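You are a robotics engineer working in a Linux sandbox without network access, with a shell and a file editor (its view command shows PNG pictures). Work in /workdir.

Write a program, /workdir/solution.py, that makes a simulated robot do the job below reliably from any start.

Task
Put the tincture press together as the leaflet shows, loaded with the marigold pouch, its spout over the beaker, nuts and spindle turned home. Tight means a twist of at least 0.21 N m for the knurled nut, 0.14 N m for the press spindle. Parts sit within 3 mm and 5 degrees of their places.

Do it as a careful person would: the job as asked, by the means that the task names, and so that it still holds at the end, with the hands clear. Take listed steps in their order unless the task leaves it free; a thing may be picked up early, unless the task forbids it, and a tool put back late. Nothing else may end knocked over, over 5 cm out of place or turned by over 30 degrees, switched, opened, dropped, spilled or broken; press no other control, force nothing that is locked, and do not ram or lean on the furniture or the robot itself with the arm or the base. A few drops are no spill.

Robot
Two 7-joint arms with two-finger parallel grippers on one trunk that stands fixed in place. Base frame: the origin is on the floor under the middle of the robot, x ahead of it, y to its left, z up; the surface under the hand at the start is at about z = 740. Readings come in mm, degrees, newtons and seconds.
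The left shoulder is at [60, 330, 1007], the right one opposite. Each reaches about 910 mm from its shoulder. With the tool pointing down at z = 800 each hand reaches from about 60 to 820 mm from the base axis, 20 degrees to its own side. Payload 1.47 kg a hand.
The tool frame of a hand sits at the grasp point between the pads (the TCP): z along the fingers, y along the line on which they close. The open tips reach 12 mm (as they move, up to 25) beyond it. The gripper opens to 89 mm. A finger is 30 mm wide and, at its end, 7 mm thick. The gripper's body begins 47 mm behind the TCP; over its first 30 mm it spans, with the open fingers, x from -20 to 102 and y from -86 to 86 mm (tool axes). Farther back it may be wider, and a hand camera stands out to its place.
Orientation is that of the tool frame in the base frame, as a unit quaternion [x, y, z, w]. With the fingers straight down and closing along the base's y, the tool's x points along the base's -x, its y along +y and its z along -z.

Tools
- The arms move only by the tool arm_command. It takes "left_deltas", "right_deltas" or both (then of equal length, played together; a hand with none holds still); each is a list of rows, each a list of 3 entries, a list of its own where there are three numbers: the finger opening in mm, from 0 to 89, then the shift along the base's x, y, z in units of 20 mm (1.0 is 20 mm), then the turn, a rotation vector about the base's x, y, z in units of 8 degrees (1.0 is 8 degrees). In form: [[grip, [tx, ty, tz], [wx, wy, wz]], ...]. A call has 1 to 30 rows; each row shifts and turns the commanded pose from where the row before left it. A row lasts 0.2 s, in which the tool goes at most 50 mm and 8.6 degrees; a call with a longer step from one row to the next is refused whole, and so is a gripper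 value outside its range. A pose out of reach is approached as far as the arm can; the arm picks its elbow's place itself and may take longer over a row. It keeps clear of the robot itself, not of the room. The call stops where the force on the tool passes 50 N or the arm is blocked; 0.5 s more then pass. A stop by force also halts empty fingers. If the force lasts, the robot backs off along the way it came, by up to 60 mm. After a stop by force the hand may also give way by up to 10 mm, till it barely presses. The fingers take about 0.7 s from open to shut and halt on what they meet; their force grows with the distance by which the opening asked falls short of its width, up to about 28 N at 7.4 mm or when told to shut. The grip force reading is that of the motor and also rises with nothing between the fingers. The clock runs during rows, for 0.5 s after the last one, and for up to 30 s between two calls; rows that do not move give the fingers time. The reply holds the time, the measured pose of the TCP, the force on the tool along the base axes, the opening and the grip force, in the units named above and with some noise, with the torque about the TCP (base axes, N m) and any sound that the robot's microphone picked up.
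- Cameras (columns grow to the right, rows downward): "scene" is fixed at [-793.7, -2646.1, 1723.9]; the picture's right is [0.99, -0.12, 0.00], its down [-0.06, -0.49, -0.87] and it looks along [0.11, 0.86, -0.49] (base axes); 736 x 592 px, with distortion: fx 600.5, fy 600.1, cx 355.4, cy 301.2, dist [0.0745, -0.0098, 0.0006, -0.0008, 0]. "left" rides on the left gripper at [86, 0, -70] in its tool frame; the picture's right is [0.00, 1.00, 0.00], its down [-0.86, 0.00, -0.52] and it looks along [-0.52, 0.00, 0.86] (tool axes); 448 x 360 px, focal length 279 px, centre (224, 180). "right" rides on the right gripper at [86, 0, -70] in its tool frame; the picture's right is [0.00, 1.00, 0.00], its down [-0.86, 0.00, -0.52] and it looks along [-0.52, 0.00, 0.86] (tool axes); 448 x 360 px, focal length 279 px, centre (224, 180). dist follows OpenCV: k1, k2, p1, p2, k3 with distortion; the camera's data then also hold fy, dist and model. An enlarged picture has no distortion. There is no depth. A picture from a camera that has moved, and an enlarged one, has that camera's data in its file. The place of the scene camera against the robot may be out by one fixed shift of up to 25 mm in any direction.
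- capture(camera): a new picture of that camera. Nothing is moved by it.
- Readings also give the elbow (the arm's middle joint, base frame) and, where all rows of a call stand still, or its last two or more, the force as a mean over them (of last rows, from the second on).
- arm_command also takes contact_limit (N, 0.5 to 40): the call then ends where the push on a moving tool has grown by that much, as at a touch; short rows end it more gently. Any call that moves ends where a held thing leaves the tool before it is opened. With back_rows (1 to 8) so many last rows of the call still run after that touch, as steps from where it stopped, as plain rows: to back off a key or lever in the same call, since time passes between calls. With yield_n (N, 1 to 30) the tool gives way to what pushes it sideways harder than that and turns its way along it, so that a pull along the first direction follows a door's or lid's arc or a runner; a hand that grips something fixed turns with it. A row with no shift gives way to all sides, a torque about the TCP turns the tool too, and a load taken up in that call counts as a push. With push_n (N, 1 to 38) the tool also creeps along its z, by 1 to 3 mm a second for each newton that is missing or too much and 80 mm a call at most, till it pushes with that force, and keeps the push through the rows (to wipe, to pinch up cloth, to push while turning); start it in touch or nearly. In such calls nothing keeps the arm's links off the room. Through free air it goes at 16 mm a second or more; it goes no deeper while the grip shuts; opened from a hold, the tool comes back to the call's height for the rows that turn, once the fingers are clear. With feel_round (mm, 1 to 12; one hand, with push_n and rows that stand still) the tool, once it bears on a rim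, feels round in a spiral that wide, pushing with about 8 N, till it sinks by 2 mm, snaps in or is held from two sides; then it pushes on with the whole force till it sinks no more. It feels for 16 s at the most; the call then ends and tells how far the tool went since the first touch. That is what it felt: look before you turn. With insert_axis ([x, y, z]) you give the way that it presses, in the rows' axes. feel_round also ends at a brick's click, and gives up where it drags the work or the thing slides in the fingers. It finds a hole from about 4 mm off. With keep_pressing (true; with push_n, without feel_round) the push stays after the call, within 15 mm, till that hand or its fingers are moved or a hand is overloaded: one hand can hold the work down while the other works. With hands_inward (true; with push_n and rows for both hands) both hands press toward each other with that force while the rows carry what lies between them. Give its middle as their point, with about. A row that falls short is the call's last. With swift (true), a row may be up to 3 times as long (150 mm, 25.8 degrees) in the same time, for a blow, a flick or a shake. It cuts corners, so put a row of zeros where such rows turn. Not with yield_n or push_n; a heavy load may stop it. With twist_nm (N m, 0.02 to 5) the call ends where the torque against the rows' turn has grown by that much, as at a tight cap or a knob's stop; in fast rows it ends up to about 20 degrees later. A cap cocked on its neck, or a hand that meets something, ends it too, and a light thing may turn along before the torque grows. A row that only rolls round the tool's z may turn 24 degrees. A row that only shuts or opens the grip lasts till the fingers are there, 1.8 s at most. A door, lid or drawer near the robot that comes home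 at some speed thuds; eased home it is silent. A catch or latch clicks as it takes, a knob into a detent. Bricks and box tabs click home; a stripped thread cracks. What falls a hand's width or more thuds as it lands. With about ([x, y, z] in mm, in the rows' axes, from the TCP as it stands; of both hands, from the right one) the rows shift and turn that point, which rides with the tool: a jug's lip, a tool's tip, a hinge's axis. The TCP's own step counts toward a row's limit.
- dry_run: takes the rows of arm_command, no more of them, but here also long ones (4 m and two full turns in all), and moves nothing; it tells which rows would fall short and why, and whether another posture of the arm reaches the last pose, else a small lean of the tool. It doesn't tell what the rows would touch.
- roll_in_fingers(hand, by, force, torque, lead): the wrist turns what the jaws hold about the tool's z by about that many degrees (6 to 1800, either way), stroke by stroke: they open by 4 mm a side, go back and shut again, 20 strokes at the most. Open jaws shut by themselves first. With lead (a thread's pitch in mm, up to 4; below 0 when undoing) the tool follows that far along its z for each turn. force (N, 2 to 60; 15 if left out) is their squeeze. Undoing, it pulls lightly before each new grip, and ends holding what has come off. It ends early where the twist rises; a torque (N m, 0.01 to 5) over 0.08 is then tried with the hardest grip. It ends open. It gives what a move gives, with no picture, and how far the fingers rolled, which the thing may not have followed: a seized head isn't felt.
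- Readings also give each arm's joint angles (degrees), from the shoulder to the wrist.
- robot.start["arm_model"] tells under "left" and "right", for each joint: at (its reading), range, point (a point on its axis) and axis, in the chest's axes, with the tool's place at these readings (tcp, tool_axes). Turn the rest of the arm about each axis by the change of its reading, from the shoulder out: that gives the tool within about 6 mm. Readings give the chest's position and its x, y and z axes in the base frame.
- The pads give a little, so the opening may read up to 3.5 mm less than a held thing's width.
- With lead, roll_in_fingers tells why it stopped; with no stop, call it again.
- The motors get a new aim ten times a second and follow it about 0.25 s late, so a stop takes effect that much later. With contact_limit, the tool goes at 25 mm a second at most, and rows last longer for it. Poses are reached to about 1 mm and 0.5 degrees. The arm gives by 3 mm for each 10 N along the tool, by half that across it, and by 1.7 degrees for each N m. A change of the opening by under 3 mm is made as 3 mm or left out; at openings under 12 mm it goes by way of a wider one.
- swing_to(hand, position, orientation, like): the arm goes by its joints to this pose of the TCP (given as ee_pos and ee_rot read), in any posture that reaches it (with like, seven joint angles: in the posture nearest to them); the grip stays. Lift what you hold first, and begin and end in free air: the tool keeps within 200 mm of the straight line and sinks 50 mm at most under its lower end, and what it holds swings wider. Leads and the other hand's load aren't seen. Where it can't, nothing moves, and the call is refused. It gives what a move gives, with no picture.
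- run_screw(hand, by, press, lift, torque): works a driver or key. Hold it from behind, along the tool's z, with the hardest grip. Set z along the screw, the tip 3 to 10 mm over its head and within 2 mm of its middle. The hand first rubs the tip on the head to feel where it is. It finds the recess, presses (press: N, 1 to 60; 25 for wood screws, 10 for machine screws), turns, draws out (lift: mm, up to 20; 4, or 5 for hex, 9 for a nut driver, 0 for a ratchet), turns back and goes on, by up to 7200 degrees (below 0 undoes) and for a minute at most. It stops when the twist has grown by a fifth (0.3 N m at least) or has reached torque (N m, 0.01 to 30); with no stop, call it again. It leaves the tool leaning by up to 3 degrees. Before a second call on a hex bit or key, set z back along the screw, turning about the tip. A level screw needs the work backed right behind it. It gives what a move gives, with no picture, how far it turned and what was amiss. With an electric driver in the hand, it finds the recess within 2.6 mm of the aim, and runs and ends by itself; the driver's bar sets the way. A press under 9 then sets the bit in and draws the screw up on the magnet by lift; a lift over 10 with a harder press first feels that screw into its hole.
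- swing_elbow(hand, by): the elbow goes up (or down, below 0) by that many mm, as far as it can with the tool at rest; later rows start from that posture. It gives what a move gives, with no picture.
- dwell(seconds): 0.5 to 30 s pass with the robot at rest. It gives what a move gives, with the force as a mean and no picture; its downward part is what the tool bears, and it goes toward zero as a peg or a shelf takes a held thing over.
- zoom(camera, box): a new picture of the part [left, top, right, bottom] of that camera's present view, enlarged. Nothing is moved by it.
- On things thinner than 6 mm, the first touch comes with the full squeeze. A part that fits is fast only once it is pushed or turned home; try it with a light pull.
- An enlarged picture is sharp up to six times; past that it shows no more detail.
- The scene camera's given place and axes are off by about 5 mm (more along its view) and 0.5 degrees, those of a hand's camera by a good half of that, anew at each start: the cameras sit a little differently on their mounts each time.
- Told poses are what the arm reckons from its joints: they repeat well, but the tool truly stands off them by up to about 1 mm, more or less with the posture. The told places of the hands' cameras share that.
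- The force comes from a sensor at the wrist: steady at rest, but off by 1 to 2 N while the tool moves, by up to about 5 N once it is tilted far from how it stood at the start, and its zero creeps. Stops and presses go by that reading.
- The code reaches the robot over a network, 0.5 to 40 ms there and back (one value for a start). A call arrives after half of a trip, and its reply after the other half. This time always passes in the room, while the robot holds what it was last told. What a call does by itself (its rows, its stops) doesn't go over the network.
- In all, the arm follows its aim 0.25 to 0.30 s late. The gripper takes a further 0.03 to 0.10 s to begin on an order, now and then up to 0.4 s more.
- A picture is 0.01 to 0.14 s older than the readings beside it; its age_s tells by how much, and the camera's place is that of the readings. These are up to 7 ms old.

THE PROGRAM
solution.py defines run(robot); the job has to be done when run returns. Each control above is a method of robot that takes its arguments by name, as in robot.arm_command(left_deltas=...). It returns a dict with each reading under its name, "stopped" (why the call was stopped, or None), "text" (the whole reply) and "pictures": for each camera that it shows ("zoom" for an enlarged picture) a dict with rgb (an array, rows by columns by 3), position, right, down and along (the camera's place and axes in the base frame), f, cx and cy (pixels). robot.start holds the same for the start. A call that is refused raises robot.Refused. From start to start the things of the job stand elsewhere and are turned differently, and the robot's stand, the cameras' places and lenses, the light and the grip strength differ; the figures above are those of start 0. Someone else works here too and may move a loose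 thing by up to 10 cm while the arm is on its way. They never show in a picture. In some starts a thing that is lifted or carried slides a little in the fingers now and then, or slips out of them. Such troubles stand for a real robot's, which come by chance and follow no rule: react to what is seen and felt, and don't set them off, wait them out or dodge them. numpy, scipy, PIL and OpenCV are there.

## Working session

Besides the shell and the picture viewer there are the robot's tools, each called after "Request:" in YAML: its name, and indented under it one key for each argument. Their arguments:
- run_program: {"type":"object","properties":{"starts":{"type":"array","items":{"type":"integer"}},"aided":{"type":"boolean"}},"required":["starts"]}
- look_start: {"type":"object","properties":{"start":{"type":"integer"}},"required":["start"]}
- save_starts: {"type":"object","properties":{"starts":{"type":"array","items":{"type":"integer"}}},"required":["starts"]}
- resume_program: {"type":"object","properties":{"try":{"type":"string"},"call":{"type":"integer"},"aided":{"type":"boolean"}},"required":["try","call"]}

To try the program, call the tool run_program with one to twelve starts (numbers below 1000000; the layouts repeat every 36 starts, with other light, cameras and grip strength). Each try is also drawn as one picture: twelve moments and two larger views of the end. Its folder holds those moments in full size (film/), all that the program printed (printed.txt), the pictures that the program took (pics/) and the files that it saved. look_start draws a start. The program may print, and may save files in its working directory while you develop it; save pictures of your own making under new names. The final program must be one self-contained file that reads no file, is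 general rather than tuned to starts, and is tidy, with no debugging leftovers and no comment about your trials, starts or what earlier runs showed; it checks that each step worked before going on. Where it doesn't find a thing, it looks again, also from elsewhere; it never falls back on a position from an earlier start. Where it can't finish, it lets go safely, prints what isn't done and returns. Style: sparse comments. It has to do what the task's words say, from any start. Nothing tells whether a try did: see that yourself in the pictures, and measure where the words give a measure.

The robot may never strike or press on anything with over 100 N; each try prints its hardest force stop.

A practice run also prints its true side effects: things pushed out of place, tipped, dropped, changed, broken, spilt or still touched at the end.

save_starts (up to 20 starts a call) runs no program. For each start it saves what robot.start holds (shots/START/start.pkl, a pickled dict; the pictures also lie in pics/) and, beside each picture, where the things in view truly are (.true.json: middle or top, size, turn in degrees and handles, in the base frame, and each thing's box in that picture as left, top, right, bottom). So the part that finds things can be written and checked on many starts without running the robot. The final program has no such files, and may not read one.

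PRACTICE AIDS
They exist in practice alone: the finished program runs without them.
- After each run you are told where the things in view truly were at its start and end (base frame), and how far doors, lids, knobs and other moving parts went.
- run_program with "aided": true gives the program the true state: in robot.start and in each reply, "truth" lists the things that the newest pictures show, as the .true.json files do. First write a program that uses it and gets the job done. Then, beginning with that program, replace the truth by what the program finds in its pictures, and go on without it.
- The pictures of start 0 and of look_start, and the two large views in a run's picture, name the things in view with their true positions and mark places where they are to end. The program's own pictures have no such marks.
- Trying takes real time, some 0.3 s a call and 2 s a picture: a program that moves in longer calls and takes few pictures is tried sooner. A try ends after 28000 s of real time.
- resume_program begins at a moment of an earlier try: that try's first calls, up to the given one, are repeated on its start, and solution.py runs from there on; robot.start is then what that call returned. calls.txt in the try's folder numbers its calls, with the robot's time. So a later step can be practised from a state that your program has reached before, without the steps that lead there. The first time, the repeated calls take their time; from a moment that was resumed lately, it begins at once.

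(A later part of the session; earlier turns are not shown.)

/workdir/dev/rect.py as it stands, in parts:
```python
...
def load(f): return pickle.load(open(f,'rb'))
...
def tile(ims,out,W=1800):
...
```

View /tmp/m.png

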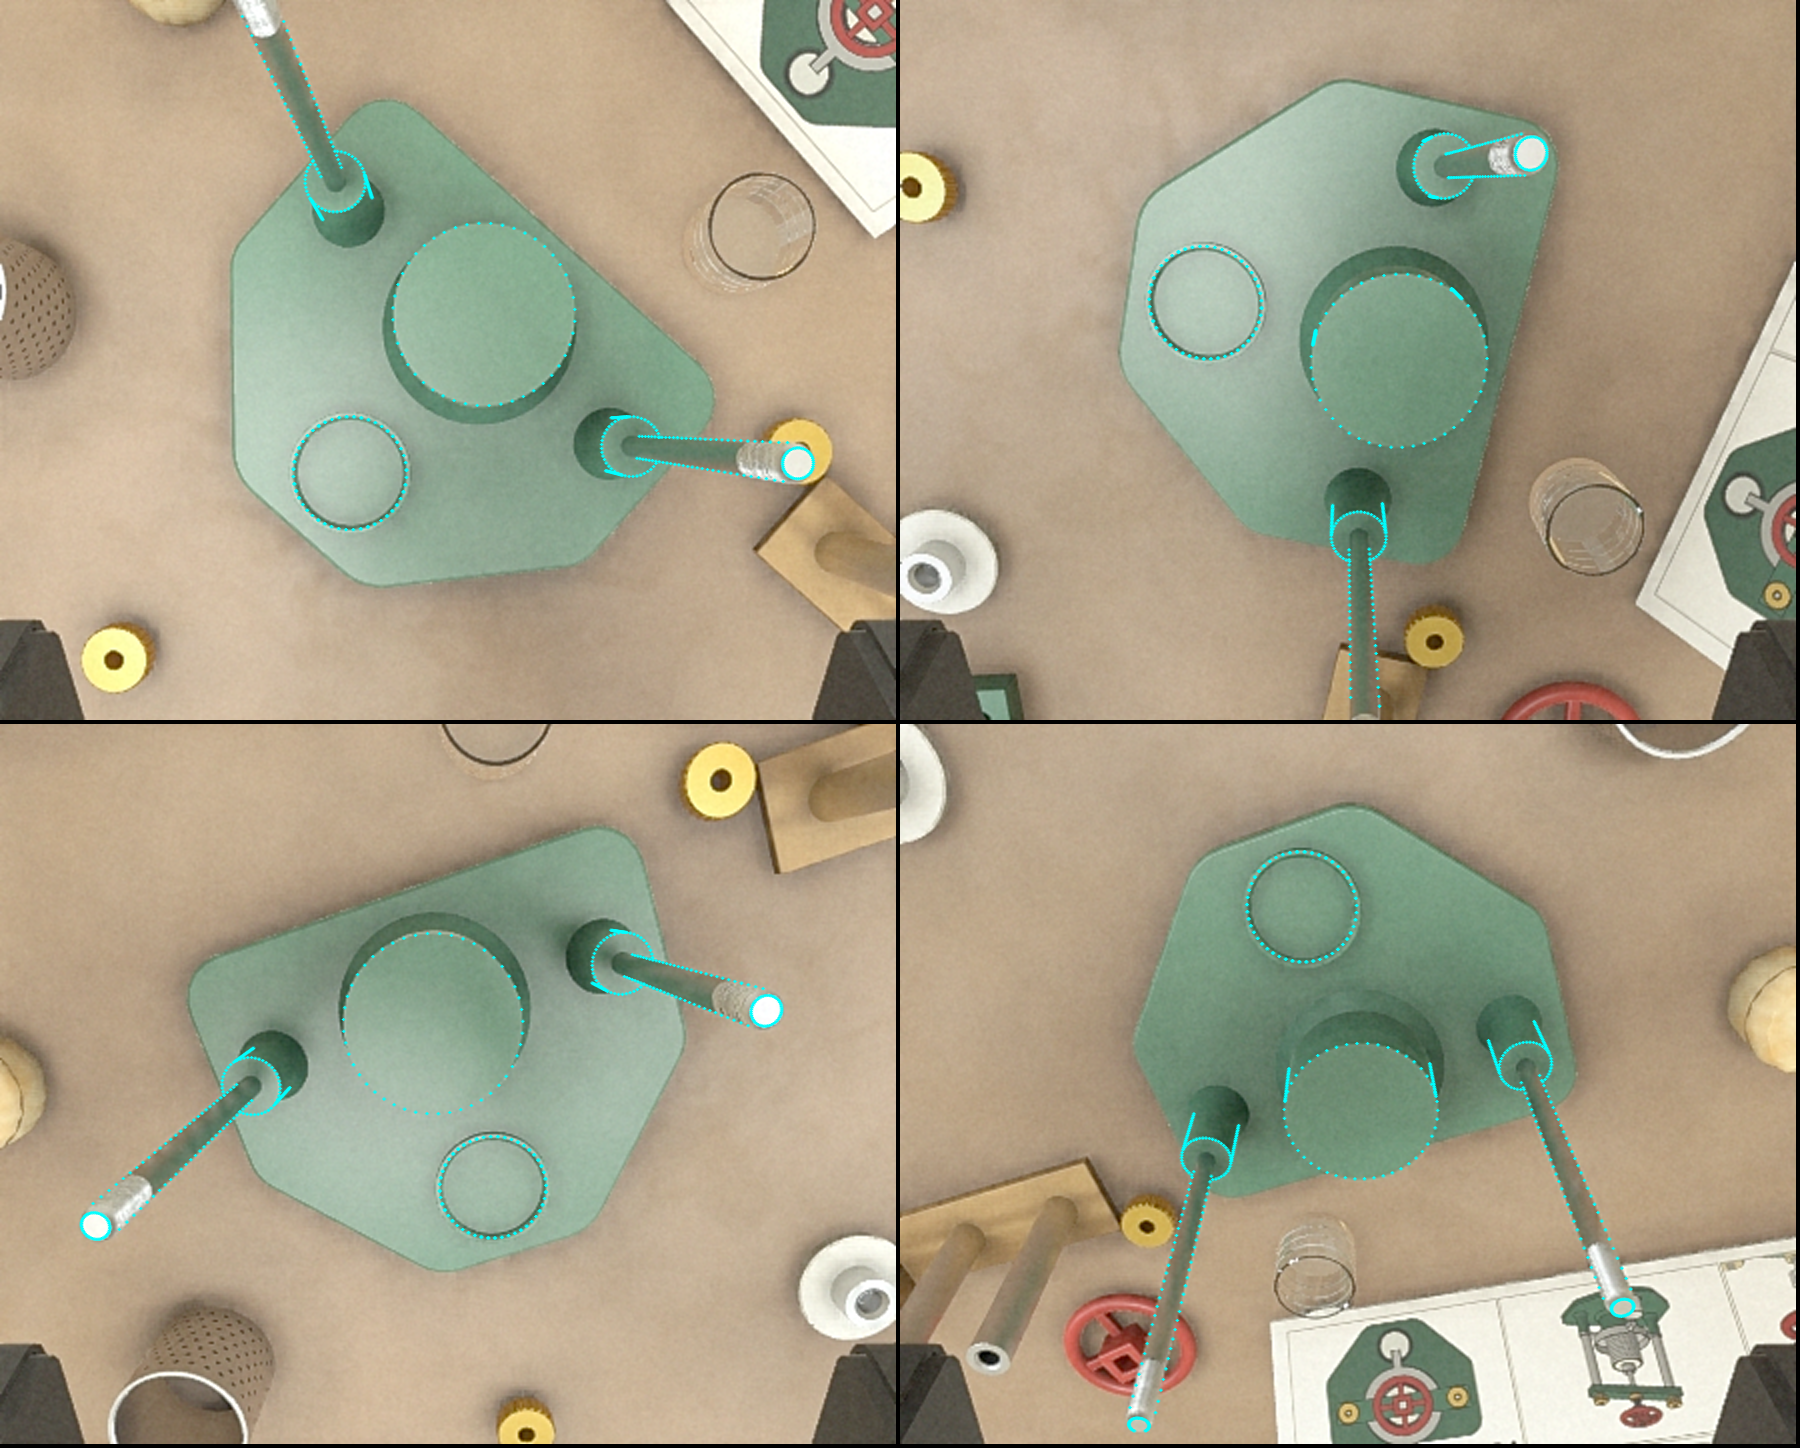

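```bash
cd /workdir; ls; ls src dev; cat src/a_head.py src/b_shape.py src/c_see.py
```

```text
dev
pics
runs
shots
solution.py
src
start0
dev:
ba.py
base.py
exp.py
kin.py
lay.py
lib.py
mont.py
mounts.pkl
rect.py

src:
a_head.py
b_shape.py
c_see.py
"""Assembles the tincture press.  Lengths are in mm, angles in degrees, poses are 4 x 4 matrices."""
import heapq
import itertools

import cv2
import numpy as np
from scipy.spatial.transform import Rotation

TABLE = 740.0
HANDS = ("left", "right")
UP = np.array([0.0, 0.0, 1.0])


class Trouble(Exception):
    """A step did not work."""


# ---------------------------------------------------------------- poses

def pose(position=(0, 0, 0), turn=(0, 0, 0)):
    T = np.eye(4)
    T[:3, :3] = Rotation.from_rotvec(np.asarray(turn, float), degrees=True).as_matrix()
    T[:3, 3] = position
    return T


def upright(x, y, z, yaw=0.0):
    return pose((x, y, z), (0, 0, yaw))


def inverse(T):
    return np.linalg.inv(T)


def apply(T, points):
    return np.asarray(points, float) @ T[:3, :3].T + T[:3, 3]


def nudged(T, step):
    """T shifted by step[:3] and turned about its own origin by step[3:], in the outer axes."""
    out = pose(T[:3, 3] + step[:3], step[3:])
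    out[:3, :3] = out[:3, :3] @ T[:3, :3]
    return out


def turn_between(A, B):
    return Rotation.from_matrix(B[:3, :3] @ A[:3, :3].T).as_rotvec(degrees=True)


def yaw_of(T):
    return float(np.degrees(np.arctan2(T[1, 0], T[0, 0])))


def lean_of(T):
    return float(np.degrees(np.arccos(np.clip(T[2, 2], -1, 1))))


def wrap(angle, period=360.0):
    return (angle + period / 2) % period - period / 2


def heading(angle):
    return np.array([np.cos(np.radians(angle)), np.sin(np.radians(angle)), 0.0])


def unit(v):
    return v / np.maximum(np.linalg.norm(v, axis=-1, keepdims=True), 1e-9)


# ---------------------------------------------------------------- shapes

class Shape:
    """A part in its own frame (origin at the middle of its foot): solids, and the edges that a picture shows."""

    def __init__(self):
        self.drums, self.boxes, self.walls, self.curves = [], [], [], []

    def drum(self, radius, z0, z1, bore=0.0, at=(0, 0)):
        self.drums.append((*at, bore, radius, z0, z1))
        return self

    def box(self, x0, x1, y0, y1, z0, z1):
        self.boxes.append(np.array([[x0, y0, z0], [x1, y1, z1]], float))
        return self

    def ring(self, radius, z, at=(0, 0), arc=(0, 360)):
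        count = int(np.clip(radius * 3, 24, 72) * (arc[1] - arc[0]) / 360)
        a = np.radians(arc[0] + (np.arange(count) + 0.5) / count * (arc[1] - arc[0]))
        out = np.stack([np.cos(a), np.sin(a), 0 * a], 1)
        self.curves.append((radius * out + [*at, z], np.cross(UP, out)))
        return self

    def line(self, *corners, spacing=3.0):
        for a, b in itertools.pairwise(np.array(corners, float)):
            count = max(3, int(np.linalg.norm(b - a) / spacing))
            share = (np.arange(count)[:, None] + 0.5) / count
            self.curves.append((a + share * (b - a), np.tile(unit(b - a), (count, 1))))
        return self

    def wall(self, radius, z0, z1, at=(0, 0)):
        self.walls.append((*at, radius, z0, z1))
        return self

    def edges(self, eye):
        """Points and tangents of the edges, with the outlines of round walls as seen from eye."""
        curves = list(self.curves)
        for x, y, radius, z0, z1 in self.walls:
            away = np.hypot(eye[0] - x, eye[1] - y)
            if away < radius * 1.6:
                continue
            zs = np.linspace(z0, z1, int(np.clip((z1 - z0) / 1.5, 5, 30)))
            for side in (-1, 1):
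                a = np.arctan2(eye[1] - y, eye[0] - x) + side * np.arccos(radius / away)
                foot = np.array([x + radius * np.cos(a), y + radius * np.sin(a), 0])
                curves.append((foot + zs[:, None] * UP, np.tile(UP, (len(zs), 1))))
        return np.vstack([c[0] for c in curves]), np.vstack([c[1] for c in curves])

    def hides(self, points, eye, grow=-0.3):
        """Which of the points its solids hide from eye."""
        hidden = np.zeros(len(points), bool)
        ray = eye - points
        ray = np.where(np.abs(ray) < 1e-9, 1e-9, ray)
        for low, high in self.boxes:
            a, b = (low - grow - points) / ray, (high + grow - points) / ray
            enter, leave = np.minimum(a, b).max(1), np.maximum(a, b).min(1)
            hidden |= (enter < leave) & (leave > 0) & (enter < 1)
        for x, y, bore, radius, z0, z1 in self.drums:
            a, b = (z0 - grow - points[:, 2]) / ray[:, 2], (z1 + grow - points[:, 2]) / ray[:, 2]
            enter, leave = np.maximum(np.minimum(a, b), 0), np.minimum(np.maximum(a, b), 1)
            start, way = points[:, :2] - (x, y), ray[:, :2]
            nearest = np.clip(-(start * way).sum(1) / (way * way).sum(1), enter, np.maximum(enter, leave))
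            near, r0, r1 = (np.linalg.norm(start + t[:, None] * way, axis=1) for t in (nearest, enter, leave))
            hidden |= (enter < leave) & (near < radius + grow) & (np.maximum(r0, r1) > bore - grow)
        return hidden


# ---------------------------------------------------------------- pictures

class Picture:
    def __init__(self, data, tool, gap, mount=None):
        self.rgb, self.f = data["rgb"], data["f"]
        self.centre = np.array([data["cx"], data["cy"]]) - 0.5
        self.told = np.eye(4)
        self.told[:3] = np.stack([data[k] for k in ("right", "down", "along", "position")], 1)
        self.tool, self.gap = tool, gap
        self.camera = self.told if mount is None else self.told @ mount
        self.tone = cv2.GaussianBlur(np.sqrt(self.rgb.astype(np.float32) + 4), (0, 0), 0.8)
        self.tensors = {}

    @property
    def eye(self):
        return self.camera[:3, 3]

    def project(self, points):
        local = (points - self.eye) @ self.camera[:3, :3]
        return self.centre + self.f * local[..., :2] / np.maximum(local[..., 2:], 1.0)

    def lift(self, pixels, z):
        """The points at height z that these pixels show."""
        flat = (np.asarray(pixels, float) - self.centre) / self.f
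        rays = np.concatenate([flat, np.ones_like(flat[..., :1])], -1) @ self.camera[:3, :3].T
        return self.eye + rays * ((z - self.eye[2]) / np.minimum(rays[..., 2:], -0.05))

    def scale(self, point):
        """Pixels to the mm at this point."""
        return self.f / max((point - self.eye) @ self.camera[:3, 2], 20.0)

    def inside(self, pixels, border=3):
        return ((pixels > border) & (pixels < np.array(self.rgb.shape[1::-1]) - 1 - border)).all(-1)

    @staticmethod
    def sample(image, pixels):
        flat = pixels.reshape(-1, 2).astype(np.float32)
        grid = np.resize(flat, (-(-len(flat) // 1000), 1000, 2))
        values = cv2.remap(image, grid, None, cv2.INTER_LINEAR, borderMode=cv2.BORDER_REPLICATE)
        return values.reshape(grid.shape[0] * 1000, -1)[:len(flat)].reshape(*pixels.shape[:-1], -1)

    def normals(self, points, tangents):
        along = unit(self.project(points + 0.2 * tangents) - self.project(points))
        return np.stack([-along[..., 1], along[..., 0]], -1)

    def find_edges(self, pixels, normals, reach):
        """The strongest edge within reach pixels along each normal: its offset and its strength."""
        step = max(0.5, reach / 16)
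        offsets = np.arange(-reach - 2 * step, reach + 2.01 * step, step)
        along = np.stack([normals[:, 1], -normals[:, 0]], 1)
        probes = pixels[:, None] + offsets[:, None] * normals[:, None]
        profile = sum(self.sample(self.tone, probes + k * along[:, None]) for k in (-1.5, 0, 1.5)) / 3
        slope = np.linalg.norm(profile[:, 2:] - profile[:, :-2], axis=2) / (2 * step)
        before, here, after = slope[:, :-2], slope[:, 1:-1], slope[:, 2:]
        peak = (here >= before) & (here > after)
        offsets = offsets[2:-2]
        best = np.argmax(peak * np.sqrt(here) * np.exp(-0.5 * (offsets / (0.7 * reach)) ** 2), 1)
        a, b, c = (v[np.arange(len(best)), best] for v in (before, here, after))
        shift = np.clip(0.5 * (a - c) / np.minimum(a - 2 * b + c, -1e-6), -0.5, 0.5)
        return offsets[best] + shift * step, np.where(peak.any(1), b, 0.0)


def adjust(model, spread, reaches):
    """Finds the small change that lays a model's edges on those of the pictures.

    model(change) gives a list of (picture, place, tangents), where place(change) gives the edge points; spread is
    how large each entry of the change is expected to be; reaches are the search widths in mm, one for each round.
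    Returns the change and the share of the edge points that agree with it.
    """
    spread = np.array(spread, float)
    change = np.zeros(len(spread))
    free = np.flatnonzero(spread)
    agree = 0.0
    for reach in reaches:
        misses, slopes, weights, sizes = [], [], [], []
        for picture, place, tangents in model(change):
            points = place(change)
            if len(points) < 4:
                continue
            pixels, normals = picture.project(points), picture.normals(points, tangents)
            scale = picture.scale(points.mean(0))
            width = max(reach * scale, 2.0)
            offset, strength = picture.find_edges(pixels, normals, width)
            moved = [picture.project(place(change + 0.02 * np.eye(len(change))[k])) - pixels for k in free]
            slopes.append(np.stack([(m * normals).sum(1) for m in moved], 1) / 0.02 / scale)
            misses.append(offset / scale)
            weights.append(strength ** 2 / (strength ** 2 + 0.12 ** 2))
            sizes.append(np.full(len(points), width / scale))
        if not misses:
            return change, 0.0
        miss, slope, weight, size = (np.concatenate(v) for v in (misses, slopes, weights, sizes))
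        step = np.zeros(len(free))
        for narrowing in (0.8, 0.5, 0.35, 0.25):
            w = weight / (1 + ((miss - slope @ step) / (narrowing * size)) ** 2) ** 2 / (0.6 * size) ** 2
            normal = slope.T @ (slope * w[:, None]) + np.diag(spread[free] ** -2.0)
            step = np.linalg.solve(normal, slope.T @ (w * miss) - change[free] / spread[free] ** 2)
        change[free] += step
        agree = float(np.mean((np.abs(miss - slope @ step) < 0.55 * size) & (weight > 0.3)))
    return change, agree
```

```bash
cd /workdir; cat dev/lib.py dev/base.py dev/kin.py dev/exp.py dev/lay.py; cat dev/ba.py
```

```text
import glob,pickle,sys
sys.path.insert(0,'/workdir/dev')
for _f in sorted(glob.glob('/workdir/src/*.py')): exec(compile(open(_f).read(),_f,'exec'))
from rect import tile
np.set_printoptions(suppress=True,precision=2,linewidth=170)
def loadpic(f,mount=None):
    d=pickle.load(open(f,'rb')); T=np.eye(4); T[:3,:3]=Rotation.from_quat(d['ee_rot']).as_matrix(); T[:3,3]=d['ee_pos']
    return Picture(d,T,d['gap'],mount)
def overlay(pic,pts,col=(0,255,255),up=2,im=None,gamma=0.7):
    if im is None: im=cv2.resize((255*(pic.rgb/255.)**gamma).astype(np.uint8),None,fx=up,fy=up,interpolation=cv2.INTER_CUBIC)
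    for u,v in pic.project(pts): cv2.circle(im,(int(((u+.5)*up-.5)*8),int(((v+.5)*up-.5)*8)),8,col,-1,cv2.LINE_AA,3)
    return im
import numpy as np, pickle, json
from PIL import Image
from scipy.spatial.transform import Rotation as R

def down(yaw=0, pitch=0):
    return R.from_euler('z',yaw,degrees=True)*R.from_euler('y',-pitch,degrees=True)*R.from_quat([0,1,0,0])

class B:
    def __init__(s,robot):
        s.r=robot; s.st=dict(robot.start); s.grip={'left':89,'right':89}; s.n=0
    def upd(s,r):
        s.st.update(r); return r
    def pos(s,h): return np.array(s.st[h+'_ee_pos'],float)
    def rot(s,h): return R.from_quat(s.st[h+'_ee_rot'])
    def move(s,h,p=None,q=None,grip=None,step=40,**kw):
        p0,q0=s.pos(h),s.rot(h)
        p=p0 if p is None else np.array(p,float); q=q0 if q is None else q
        if grip is not None: s.grip[h]=grip
        d=p-p0; w=(q*q0.inv()).as_rotvec(degrees=True)
        n=int(max(1,np.ceil(np.linalg.norm(d)/step),np.ceil(np.linalg.norm(w)/8)))
        rows=[[s.grip[h],list(d/n/20),list(w/n/8)]]*n
        while rows:
            r=s.upd(s.r.arm_command(**{h+'_deltas':rows[:30]},**kw)); rows=rows[30:]
            if r['stopped']: print('stopped',r['stopped']); break
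        return r
    def proj(s,pic,P):
        d=np.array(P,float)-pic['position']
        z=d@pic['along']
        return np.array([pic['cx']+pic['f']*(d@pic['right'])/z,pic['cy']+pic['f']*(d@pic['down'])/z])

CAM_P=np.array([86,0,-70.]); CAM_A=np.array([-0.517,0,0.856]); CAM_D=np.array([-0.856,0,-0.517])
def view(b,h,P,q,dist,size,tag,via=1080,v=0.0,log=[]):
    P=np.array(P,float)
    a=CAM_A+v*CAM_D; a/=np.linalg.norm(a)
    p=P-q.apply(a)*dist-q.apply(CAM_P)
    if via:
        c=b.pos(h); b.move(h,[c[0],c[1],max(via,c[2])]) if c[2]<via-5 else None
        goto(b,h,[p[0],p[1],max(via,p[2])],q)
    b.move(h,p,q)
    shot(b,h,P,size,tag)
def goto(b,h,p,q):
    d=np.array(p)-b.pos(h)
    w=(q*b.rot(h).inv()).as_rotvec(degrees=True)
    if np.linalg.norm(w)>60:
        try:
            b.upd(b.r.swing_to(hand=h,position=list(map(float,p)),orientation=list(map(float,q.as_quat()))))
        except Exception as e: print('swing',e)
    b.move(h,p,q)
def shot(b,h,P,size,tag):
    q=b.rot(h); C=b.pos(h)+q.apply(CAM_P); d=q.inv().apply(np.array(P)-C)
    z=d@CAM_A; u=224+279.1*d[1]/z; v=180+279.1*(d@CAM_D)/z
    w=min(448,max(75,279.1*size/z)); hh=w*360/448
    l=np.clip(u-w/2,0,448-w); t=np.clip(v-hh/2,0,360-hh)
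    r=b.r.zoom(camera=h,box=[int(l),int(t),int(l+w),int(t+hh)])
    pic=dict(r['pictures']['zoom']); pic['ee_pos']=b.pos(h); pic['ee_rot']=b.rot(h).as_quat(); pic['joints']=b.st[h+'_joint angles']; pic['hand']=h; pic['gap']=b.st[h+'_finger_gap']
    pickle.dump(pic,open(f'{tag}.pkl','wb'))
    print(tag,b.pos(h),b.st[h+'_joint angles'])
import numpy as np
from scipy.spatial.transform import Rotation as R
class Arm:
    def __init__(s,start,h):
        m=start['arm_model'][h]; s.at=np.array(m['at']); s.rng=np.array(m['range'])
        s.pt=np.array(m['point'])+start['chest position']; s.ax=np.array(m['axis']); s.ax/=np.linalg.norm(s.ax,axis=1)[:,None]
        s.tcp=np.array(m['tcp'])+start['chest position']; s.Rt=R.from_matrix(np.array(m['tool_axes']).T).as_matrix()
    def fk(s,q):
        M=np.eye(3); t=np.zeros(3); P=[];A=[]
        Rs=R.from_rotvec(s.ax*np.radians(np.array(q)-s.at)[:,None]).as_matrix()
        for i in range(7):
            P.append(M@s.pt[i]+t); A.append(M@s.ax[i])
            t=M@(s.pt[i]-Rs[i]@s.pt[i])+t; M=M@Rs[i]
        return M@s.tcp+t,M@s.Rt,np.array(P),np.array(A)
    def ik(s,p,Q,q0,it=100):
        q=np.array(q0,float)
        for k in range(it):
            t,M,P,A=s.fk(q)
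            e=np.r_[p-t,200*R.from_matrix(Q@M.T).as_rotvec()]
            J=np.vstack([np.cross(A,t-P).T,200*A.T])
            Ji=J.T@np.linalg.inv(J@J.T+25*np.eye(6))
            z=np.zeros(7); z[2]=-np.radians(q[2])*.3*(k<it-20)
            dq=Ji@e+(np.eye(7)-Ji@J)@z
            dq*=min(1,.3/np.abs(dq).max())
            q=np.clip(q+np.degrees(dq),s.rng[:,0],s.rng[:,1])
        return q,np.linalg.norm(e)
def ori(yaw,tilt): return down(yaw+180,-tilt)
class X(B):
    def __init__(s,robot,start=None):
        B.__init__(s,robot)
        s.A={h:Arm(start or robot.start,h) for h in('left','right')}
    def sw(s,h,p,q):
        j,e=s.A[h].ik(np.array(p,float),q.as_matrix(),[0,0,0,110,0,70,0])
        return s.upd(s.r.swing_to(hand=h,position=list(map(float,p)),orientation=list(map(float,q.as_quat())),like=list(map(float,j))))
    def rows(s,h,rows,tag='',**kw):
        r=s.upd(s.r.arm_command(**{h+'_deltas':[[float(g),[float(x)/20 for x in d],[float(x)/8 for x in w]] for g,d,w in rows]},**kw))
        s.show(h,tag,r); return r
    def show(s,h,tag,r):
        e=(s.rot(h)*R.from_quat([1,0,0,0]).inv()).as_euler("ZYX",degrees=True).round(2).tolist()
        extra=[l for l in r['text'].split('\n') if not l.startswith(('left_','right_','clock','chest','left joints','right joints'))]
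        print(tag,r['clock'],r[h+'_ee_pos'],e,'F',r[h+'_contact_force'],'T',r[h+'_wrist_torque'],'g',r[h+'_finger_gap'],r[h+'_grasp_force'],extra)
    def fine(s,h,p,q,n=3):
        for i in range(n):
            d=np.array(p)-s.pos(h); w=(q*s.rot(h).inv()).as_rotvec(degrees=True)
            s.rows(h,[(s.grip[h],d,w)],'fine')
Z=[0,0,0]
def keep(b,h,box,tag):
    if box is None: pic=dict(b.r.capture(camera=h)['pictures'][h])
    else: pic=dict(b.r.zoom(camera=h,box=box)['pictures']['zoom'])
    pic['ee_pos']=b.pos(h); pic['ee_rot']=b.rot(h).as_quat(); pic['joints']=b.st[h+'_joint angles']; pic['hand']=h; pic['gap']=b.st[h+'_finger_gap']
    pickle.dump(pic,open(f'{tag}.pkl','wb'))
def aim(P,q,dist,v=0):
    a=CAM_A+v*CAM_D; a/=np.linalg.norm(a)
    return np.array(P,float)-q.apply(a)*dist-q.apply(CAM_P)
import json,pickle,numpy as np
def layout(s):
    out=[]
    for c in ('scene','left','right'):
        for x in json.load(open(f'/workdir/shots/{s}/pics/000_{c}.true.json'))['things']:
            if not any(o['name']==x['name'] and o['centre']==x['centre'] for o in out): out.append(x)
    return out
if __name__=='__main__':
    import collections
    A=collections.defaultdict(list)
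    for s in range(36):
        L=layout(s)
        sp=[x for x in L if x['name']=='press spindle'][0]['centre']
        ax=np.array([sp[0]-38,sp[1]+300])
        line=f'{s:2d} ax {ax} '
        for x in L:
            A[x['name']].append(list(x['centre'][:2])+list(np.array(x['centre'][:2])-ax)+[np.hypot(x['centre'][0]-60,x['centre'][1]-330),np.hypot(x['centre'][0]-60,x['centre'][1]+330),x['yaw']])
            if x['name'] not in('spacer tube','press spindle'): line+=f"{x['name'].split()[-1][:4] if 'plate' not in x['name'] else x['name'][:5]}({x['centre'][0]:.0f},{x['centre'][1]:.0f}) "
            if x['name']=='leaflet': line+=str(x['yaw'])+str(x['size'])
        print(line)
    for k,v in A.items():
        v=np.array(v); print(k,len(v),v.min(0).round(),v.max(0).round(), np.minimum(v[:,4],v[:,5]).max().round())
from lib import *
def base(g):
    zp,rp,zb,rb,xr,ri,ro,zr,zt,rt,rr=np.array([57,32,57.5,11,-80,22,24.8,15,211,3,4])+g
    s=Shape().drum(rp,0,zp).ring(rp,zp).wall(rp,22,zp-2).ring(ri,zr,(xr,0)).ring(ro,zr,(xr,0))
    for y in(-72,72):
        s.drum(rb,0,zb,at=(0,y)).drum(rr,0,zt-1,at=(0,y)).ring(rb,zb,(0,y)).ring(rt,zt,(0,y)).wall(rr,70,205,(0,y)).wall(rb,22,55,(0,y))
    return s
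AX={24:(458,20),28:(458,20),15:(508,70),4:(508,70)}
def solve(s,h,g0,geo):
    pics=[loadpic(f) for f in sorted(glob.glob(f'/workdir/runs/013_start{s}/{h}_v*.pkl'))]
    n=len(pics)
    def model(c):
        out=[]
        for i,p in enumerate(pics):
            def T(c,p=p,i=i): return p.told@inverse(pose(c[:3],c[3:6]))@inverse(p.told)@nudged(upright(*AX[s],740),np.r_[c[6:9]+c[21+3*i:24+3*i],0,0,c[9]])
            eye=apply(inverse(T(c)),p.eye); sh=base(g0+c[10:21]); P,t=sh.edges(eye)
            ok=~sh.hides(P,eye)&p.inside(p.project(apply(T(c),P)),6)
            out.append((p,lambda c,T=T,eye=eye,ok=ok:apply(T(c),base(g0+c[10:21]).edges(eye)[0][ok]) if geo else apply(T(c),P0[ok]),t[ok]@T(c)[:3,:3].T) if geo else (p,lambda c,T=T,Q=P[ok]:apply(T(c),Q),t[ok]@T(c)[:3,:3].T))
        return out
    c,ag=adjust(model,[3]*3+[.5]*3+[2,2,2,.3]+[2*geo]*11+[.15]*(3*n),[7,5,4,3,2,1.5,1.2,1])
    return c,ag,pics,model
if __name__=='__main__':
    import types
    # keep the sample counts constant while geometry varies
    _ring=Shape.ring
    def ring(self,radius,z,at=(0,0),arc=(0,360)):
        a=np.radians(np.arange(48)*7.5); out=np.stack([np.cos(a),np.sin(a),0*a],1); self.curves.append((radius*out+[*at,z],np.cross(UP,out))); return self
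    Shape.ring=ring
    _wall=Shape.wall
    Shape.wall=lambda self,r,z0,z1,at=(0,0):_wall(self,r,z0,round(z1/10)*10-5 if z1<60 else z1,at)
    G=[];M={}
    for s in AX:
        for h in HANDS:
            try: c,ag,pics,model=solve(s,h,np.zeros(11),1)
            except Exception as e: print(e); continue
            print(s,h,round(ag,2),c[:6],c[6:10],'rms',c[21:].std().round(2)); G.append(c[10:21]); M[s,h]=c[:6]
    G=np.array(G)+[57,32,57.5,11,-80,22,24.8,15,211,3,4]
    print(np.median(G,0),G.std(0))
    pickle.dump(M,open('/workdir/dev/mounts.pkl','wb'))
    tile([overlay(p,pl(c)) for p,pl,t in model(c)[:4]],'/tmp/m.png',1800)
```

View /workdir/start0/pics/000_scene.png

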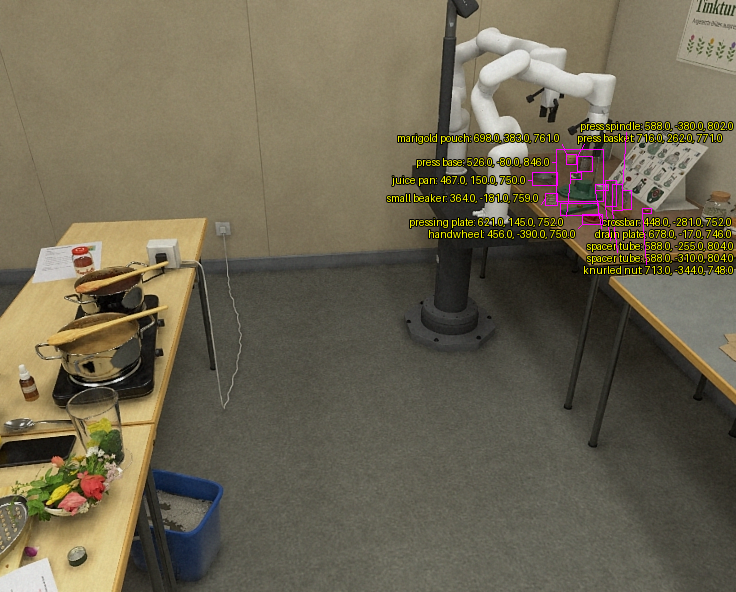

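```bash
cd /workdir; ls runs; ls runs/009_start0 runs/013_start24; cat dev/mont.py dev/rect.py; python3 dev/lay.py | tail -20; cat shots/0/pics/000_left.true.json | head -c 1500
```

```text
002_start1
005_start0
006_start0
007_start0
008_start0
009_start0
010_start0
011_start0
012_start0
013_start15
013_start24
013_start28
013_start4
runs/009_start0:
bar_o.pkl
bar_t.pkl
base_o.pkl
base_t.pkl
basket_o.pkl
basket_t.pkl
beaker_o.pkl
beaker_t.pkl
calls.txt
drain_t.pkl
film
film.png
nut_o.pkl
nut_t.pkl
pan_o.pkl
pan_t.pkl
pics
pouch_o.pkl
pouch_t.pkl
pp_o.pkl
pp_t.pkl
printed.txt
rod_o.pkl
solution.py
spindle_o.pkl
spindle_t.pkl
tube_t.pkl
tubes_o.pkl
wheel_o.pkl
wheel_t.pkl

runs/013_start24:
calls.txt
film
film.png
left_f15.pkl
left_f50.pkl
left_f89a.pkl
left_f89b.pkl
left_v0.pkl
left_v1.pkl
left_v2.pkl
left_v3.pkl
left_v4.pkl
left_v5.pkl
left_v7.pkl
pics
printed.txt
right_f15.pkl
right_f50.pkl
right_f89a.pkl
right_f89b.pkl
right_v0.pkl
right_v1.pkl
right_v2.pkl
right_v3.pkl
right_v4.pkl
right_v6.pkl
right_v7.pkl
solution.py
import sys
from PIL import Image, ImageDraw
# usage: mont.py out cols scale rot files...
out,cols,sc,rot=sys.argv[1],int(sys.argv[2]),float(sys.argv[3]),int(sys.argv[4])
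fs=sys.argv[5:]
ims=[Image.open(f).convert('RGB').rotate(rot) for f in fs]
w,h=int(ims[0].width*sc),int(ims[0].height*sc)
W=Image.new('RGB',(w*cols,h*((len(ims)+cols-1)//cols)))
for i,im in enumerate(ims):
    im=im.resize((w,h),Image.LANCZOS); ImageDraw.Draw(im).text((3,3),fs[i].split('/')[-1],fill=(255,255,0))
    W.paste(im,(w*(i%cols),h*(i//cols)))
W.save(out)
import pickle,numpy as np,cv2
def load(f): return pickle.load(open(f,'rb'))
def proj(pic,P):
    d=P-pic['position']; z=d@pic['along']
    return np.stack([pic['cx']+pic['f']*(d@pic['right'])/z,pic['cy']+pic['f']*(d@pic['down'])/z],-1)
def rect(pic,O,U,V,ur,vr,ppm,grid=10,label=''):
    O,U,V=map(lambda a:np.array(a,float),(O,U,V))
    us=np.arange(ur[0],ur[1],1/ppm); vs=np.arange(vr[1],vr[0],-1/ppm)
    P=O+us[None,:,None]*U+vs[:,None,None]*V
    uv=(proj(pic,P)-0.5).astype(np.float32)
    im=cv2.remap(pic['rgb'],uv[...,0],uv[...,1],cv2.INTER_CUBIC)
    ov=im.copy()
    for u in np.arange(np.ceil(ur[0]/grid)*grid,ur[1],grid):
        x=int(round((u-ur[0])*ppm)); cv2.line(ov,(x,0),(x,im.shape[0]),(0,255,255),1); cv2.putText(im,f'{u:g}',(x+1,10),0,0.35,(255,255,0),1)
    for v in np.arange(np.ceil(vr[0]/grid)*grid,vr[1],grid):
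        y=int(round((vr[1]-v)*ppm)); cv2.line(ov,(0,y),(im.shape[1],y),(0,255,255),1); cv2.putText(im,f'{v:g}',(1,y-1),0,0.35,(255,255,0),1)
    im=cv2.addWeighted(im,0.75,ov,0.25,0)
    cv2.putText(im,label,(30,im.shape[0]-5),0,0.5,(255,255,255),1)
    return im
def tile(ims,out,W=1800):
    rows=[[]];w=0
    for im in ims:
        if w+im.shape[1]>W: rows.append([]); w=0
        rows[-1].append(im); w+=im.shape[1]+4
    H=sum(max(i.shape[0] for i in r)+4 for r in rows)
    C=np.zeros((H,W,3),np.uint8); y=0
    for r in rows:
        x=0
        for im in r: C[y:y+im.shape[0],x:x+im.shape[1]]=im; x+=im.shape[1]+4
        y+=max(i.shape[0] for i in r)+4
    cv2.imwrite(out,C[...,::-1])
30 ax [650.  70.] beak(450,69) pan(563,349) drain(742,240) bask(748,338) pouc(835,386) press(462,-115) cros(737,-316) hand(518,-222) nut(477,8) nut(641,-95) base(626,70) 
31 ax [700. -80.] beak(515,-122) pan(600,133) drain(747,205) bask(758,71) pouc(530,335) press(479,12) cros(757,-497) hand(577,-507) nut(625,-306) nut(862,-293) base(676,-80) 
32 ax [600. 120.] beak(459,-46) pan(491,576) drain(407,263) bask(721,334) pouc(727,203) press(537,427) cros(550,-135) hand(420,-220) nut(526,-323) nut(672,-301) base(576,120) 
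33 ax [600. 120.] beak(383,103) pan(519,420) drain(718,246) bask(722,382) pouc(700,525) press(398,249) cros(646,-12) hand(487,-112) nut(450,172) nut(453,85) base(576,120) 
34 ax [700. 120.] beak(545,211) pan(589,430) drain(714,303) bask(726,481) pouc(854,348) press(528,-12) cros(571,-201) hand(552,-338) nut(684,-257) nut(541,292) base(676,120) 
35 ax [650. -80.] beak(434,-73) pan(525,142) drain(662,155) bask(668,282) pouc(774,340) press(469,-156) cros(752,-212) hand(744,-488) nut(739,-338) nut(544,-296) base(626,-80) 
small beaker 36 [ 333. -285. -217. -306.  368.  306. -170.] [755. 233. 147. 213. 928. 821. 170.] 696.0
juice pan 36 [ 309.  133. -206.  213.  255.  577. -176.] [ 682.  576.   32.  456.  650. 1053.  179.] 650.0
drain plate 36 [ 267.  -88. -205. -108.  309.  478. -165.] [ 843.  544.  177.  474.  887. 1054.  169.] 820.0
press basket 35 [ 345.   16. -255.   -4.  301.  593. -173.] [ 815.  512.  206.  444.  767. 1076.  176.] 767.0
marigold pouch 36 [ 398.  103. -185.   83.  342.  693. -175.] [ 854.  525.  185.  463.  794. 1068.  161.] 794.0
pressing plate 36 [ 265. -156. -223. -245.  322.  359. -172.] [813. 427. 141. 328. 842. 979. 156.] 762.0
spacer tube 72 [ 488. -310.   38. -230.  646.  445.  -90.] [ 738.  -55.   38. -175.  932.  732.  -90.] 732.0
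crossbar 36 [ 326. -497. -134. -453.  563.  298. -176.] [ 849.  -12.  184. -106. 1082.  793.  180.] 793.0
handwheel 36 [ 271. -507. -220. -458.  560.  216. -164.] [ 829. -112.  179. -183. 1066.  772.  157.] 772.0
knurled nut 72 [ 264. -511. -233. -443.  342.  210. -175.] [ 878.  292.  228.  172. 1016.  822.  177.] 822.0
press spindle 36 [ 488. -380.   38. -300.  736.  431.  -90.] [ 738. -180.   38. -300.  982.  694.  -90.] 694.0
press base 34 [426. -80. -24.   0. 480. 506. -90.] [676. 120. -24.   0. 740. 763. -90.] 690.0
leaflet 5 [ 731. -146.  254.  -66.  716.  766.  -90.] [863.  79. 313.  59. 885. 870. -82.] 853.0
yarrow jar 1 [ 941. -407.  341. -427. 1149.  884.  -82.] [ 941. -407.  341. -427. 1149.  884.  -82.] 884.0
{"time_s": 0.0, "things": [{"name": "small beaker", "centre": [364.0, -181.0, 759.0], "size": [42.0, 42.0, 38.0], "yaw": 38.0, "tilt": 0, "foot_top_z": [740.0, 778.0], "box": [9, 49, 62, 89]}, {"name": "juice pan", "centre": [467.0, 150.0, 750.0], "size": [168.0, 125.0, 20.0], "yaw": 100.0, "tilt": 0, "foot_top_z": [740.0, 760.0], "box": [231, 97, 346, 178]}, {"name": "drain plate", "centre": [678.0, -17.0, 746.0], "size": [52.0, 52.0, 12.0], "yaw": -45.0, "tilt": 0, "foot_top_z": [740.0, 752.0], "box": [172, 233, 200, 257]}, {"name": "press basket", "centre": [716.0, 262.0, 771.0], "size": [58.0, 58.0, 62.0], "yaw": 30.0, "tilt": 0, "foot_top_z": [740.0, 802.0], "box": [315, 247, 340, 294]}, {"name": "marigold pouch", "centre": [698.0, 383.0, 761.0], "size": [50.0, 48.0, 42.0], "yaw": 99.0, "tilt": 0, "foot_top_z": [740.0, 782.0], "box": [383, 243, 419, 276]}, {"name": "pressing plate", "centre": [621.0, 145.0, 752.0], "size": [52.0, 52.0, 24.0], "yaw": -169.0, "tilt": 0, "foot_top_z": [740.0, 764.0], "box": [260, 209, 290, 234]}, {"name": "spacer tube",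 "centre": [588.0, -255.0, 804.0], "size": [18.0, 18.0, 112.0], "yaw": -90.0, "tilt": 0, "foot_top_z": [748.0, 860.0], "box": [0, 203, 48, 261]}, {"name": "spacer tube", "centre": [588.0, -310.0, 804.0], "size": [18.0, 18.0, 112.0], "yaw": -90.0, "tilt": 0, "foot_top_z": [748.0, 860.0], "box": [0, 203, 16, 225]}, {"name": "crossbar", "centre": [448.0, -281.0, 752.0], "size": [176.0, 28.0, 24.0], "yaw": -161.0, "tilt": 0, "foo
```

```bash
cd /workdir; python3 - <<'E'
import sys; sys.path.insert(0,'dev')
from lib import *
fs=sorted(glob.glob('runs/009_start0/*.pkl'))
ims=[cv2.putText(pickle.load(open(f,'rb'))['rgb'].copy(),f.split('/')[-1],(5,20),0,0.6,(255,255,0),2) for f in fs]
print(len(ims))
tile(ims,'/tmp/m.png',2000)
E
```

```text
24
```

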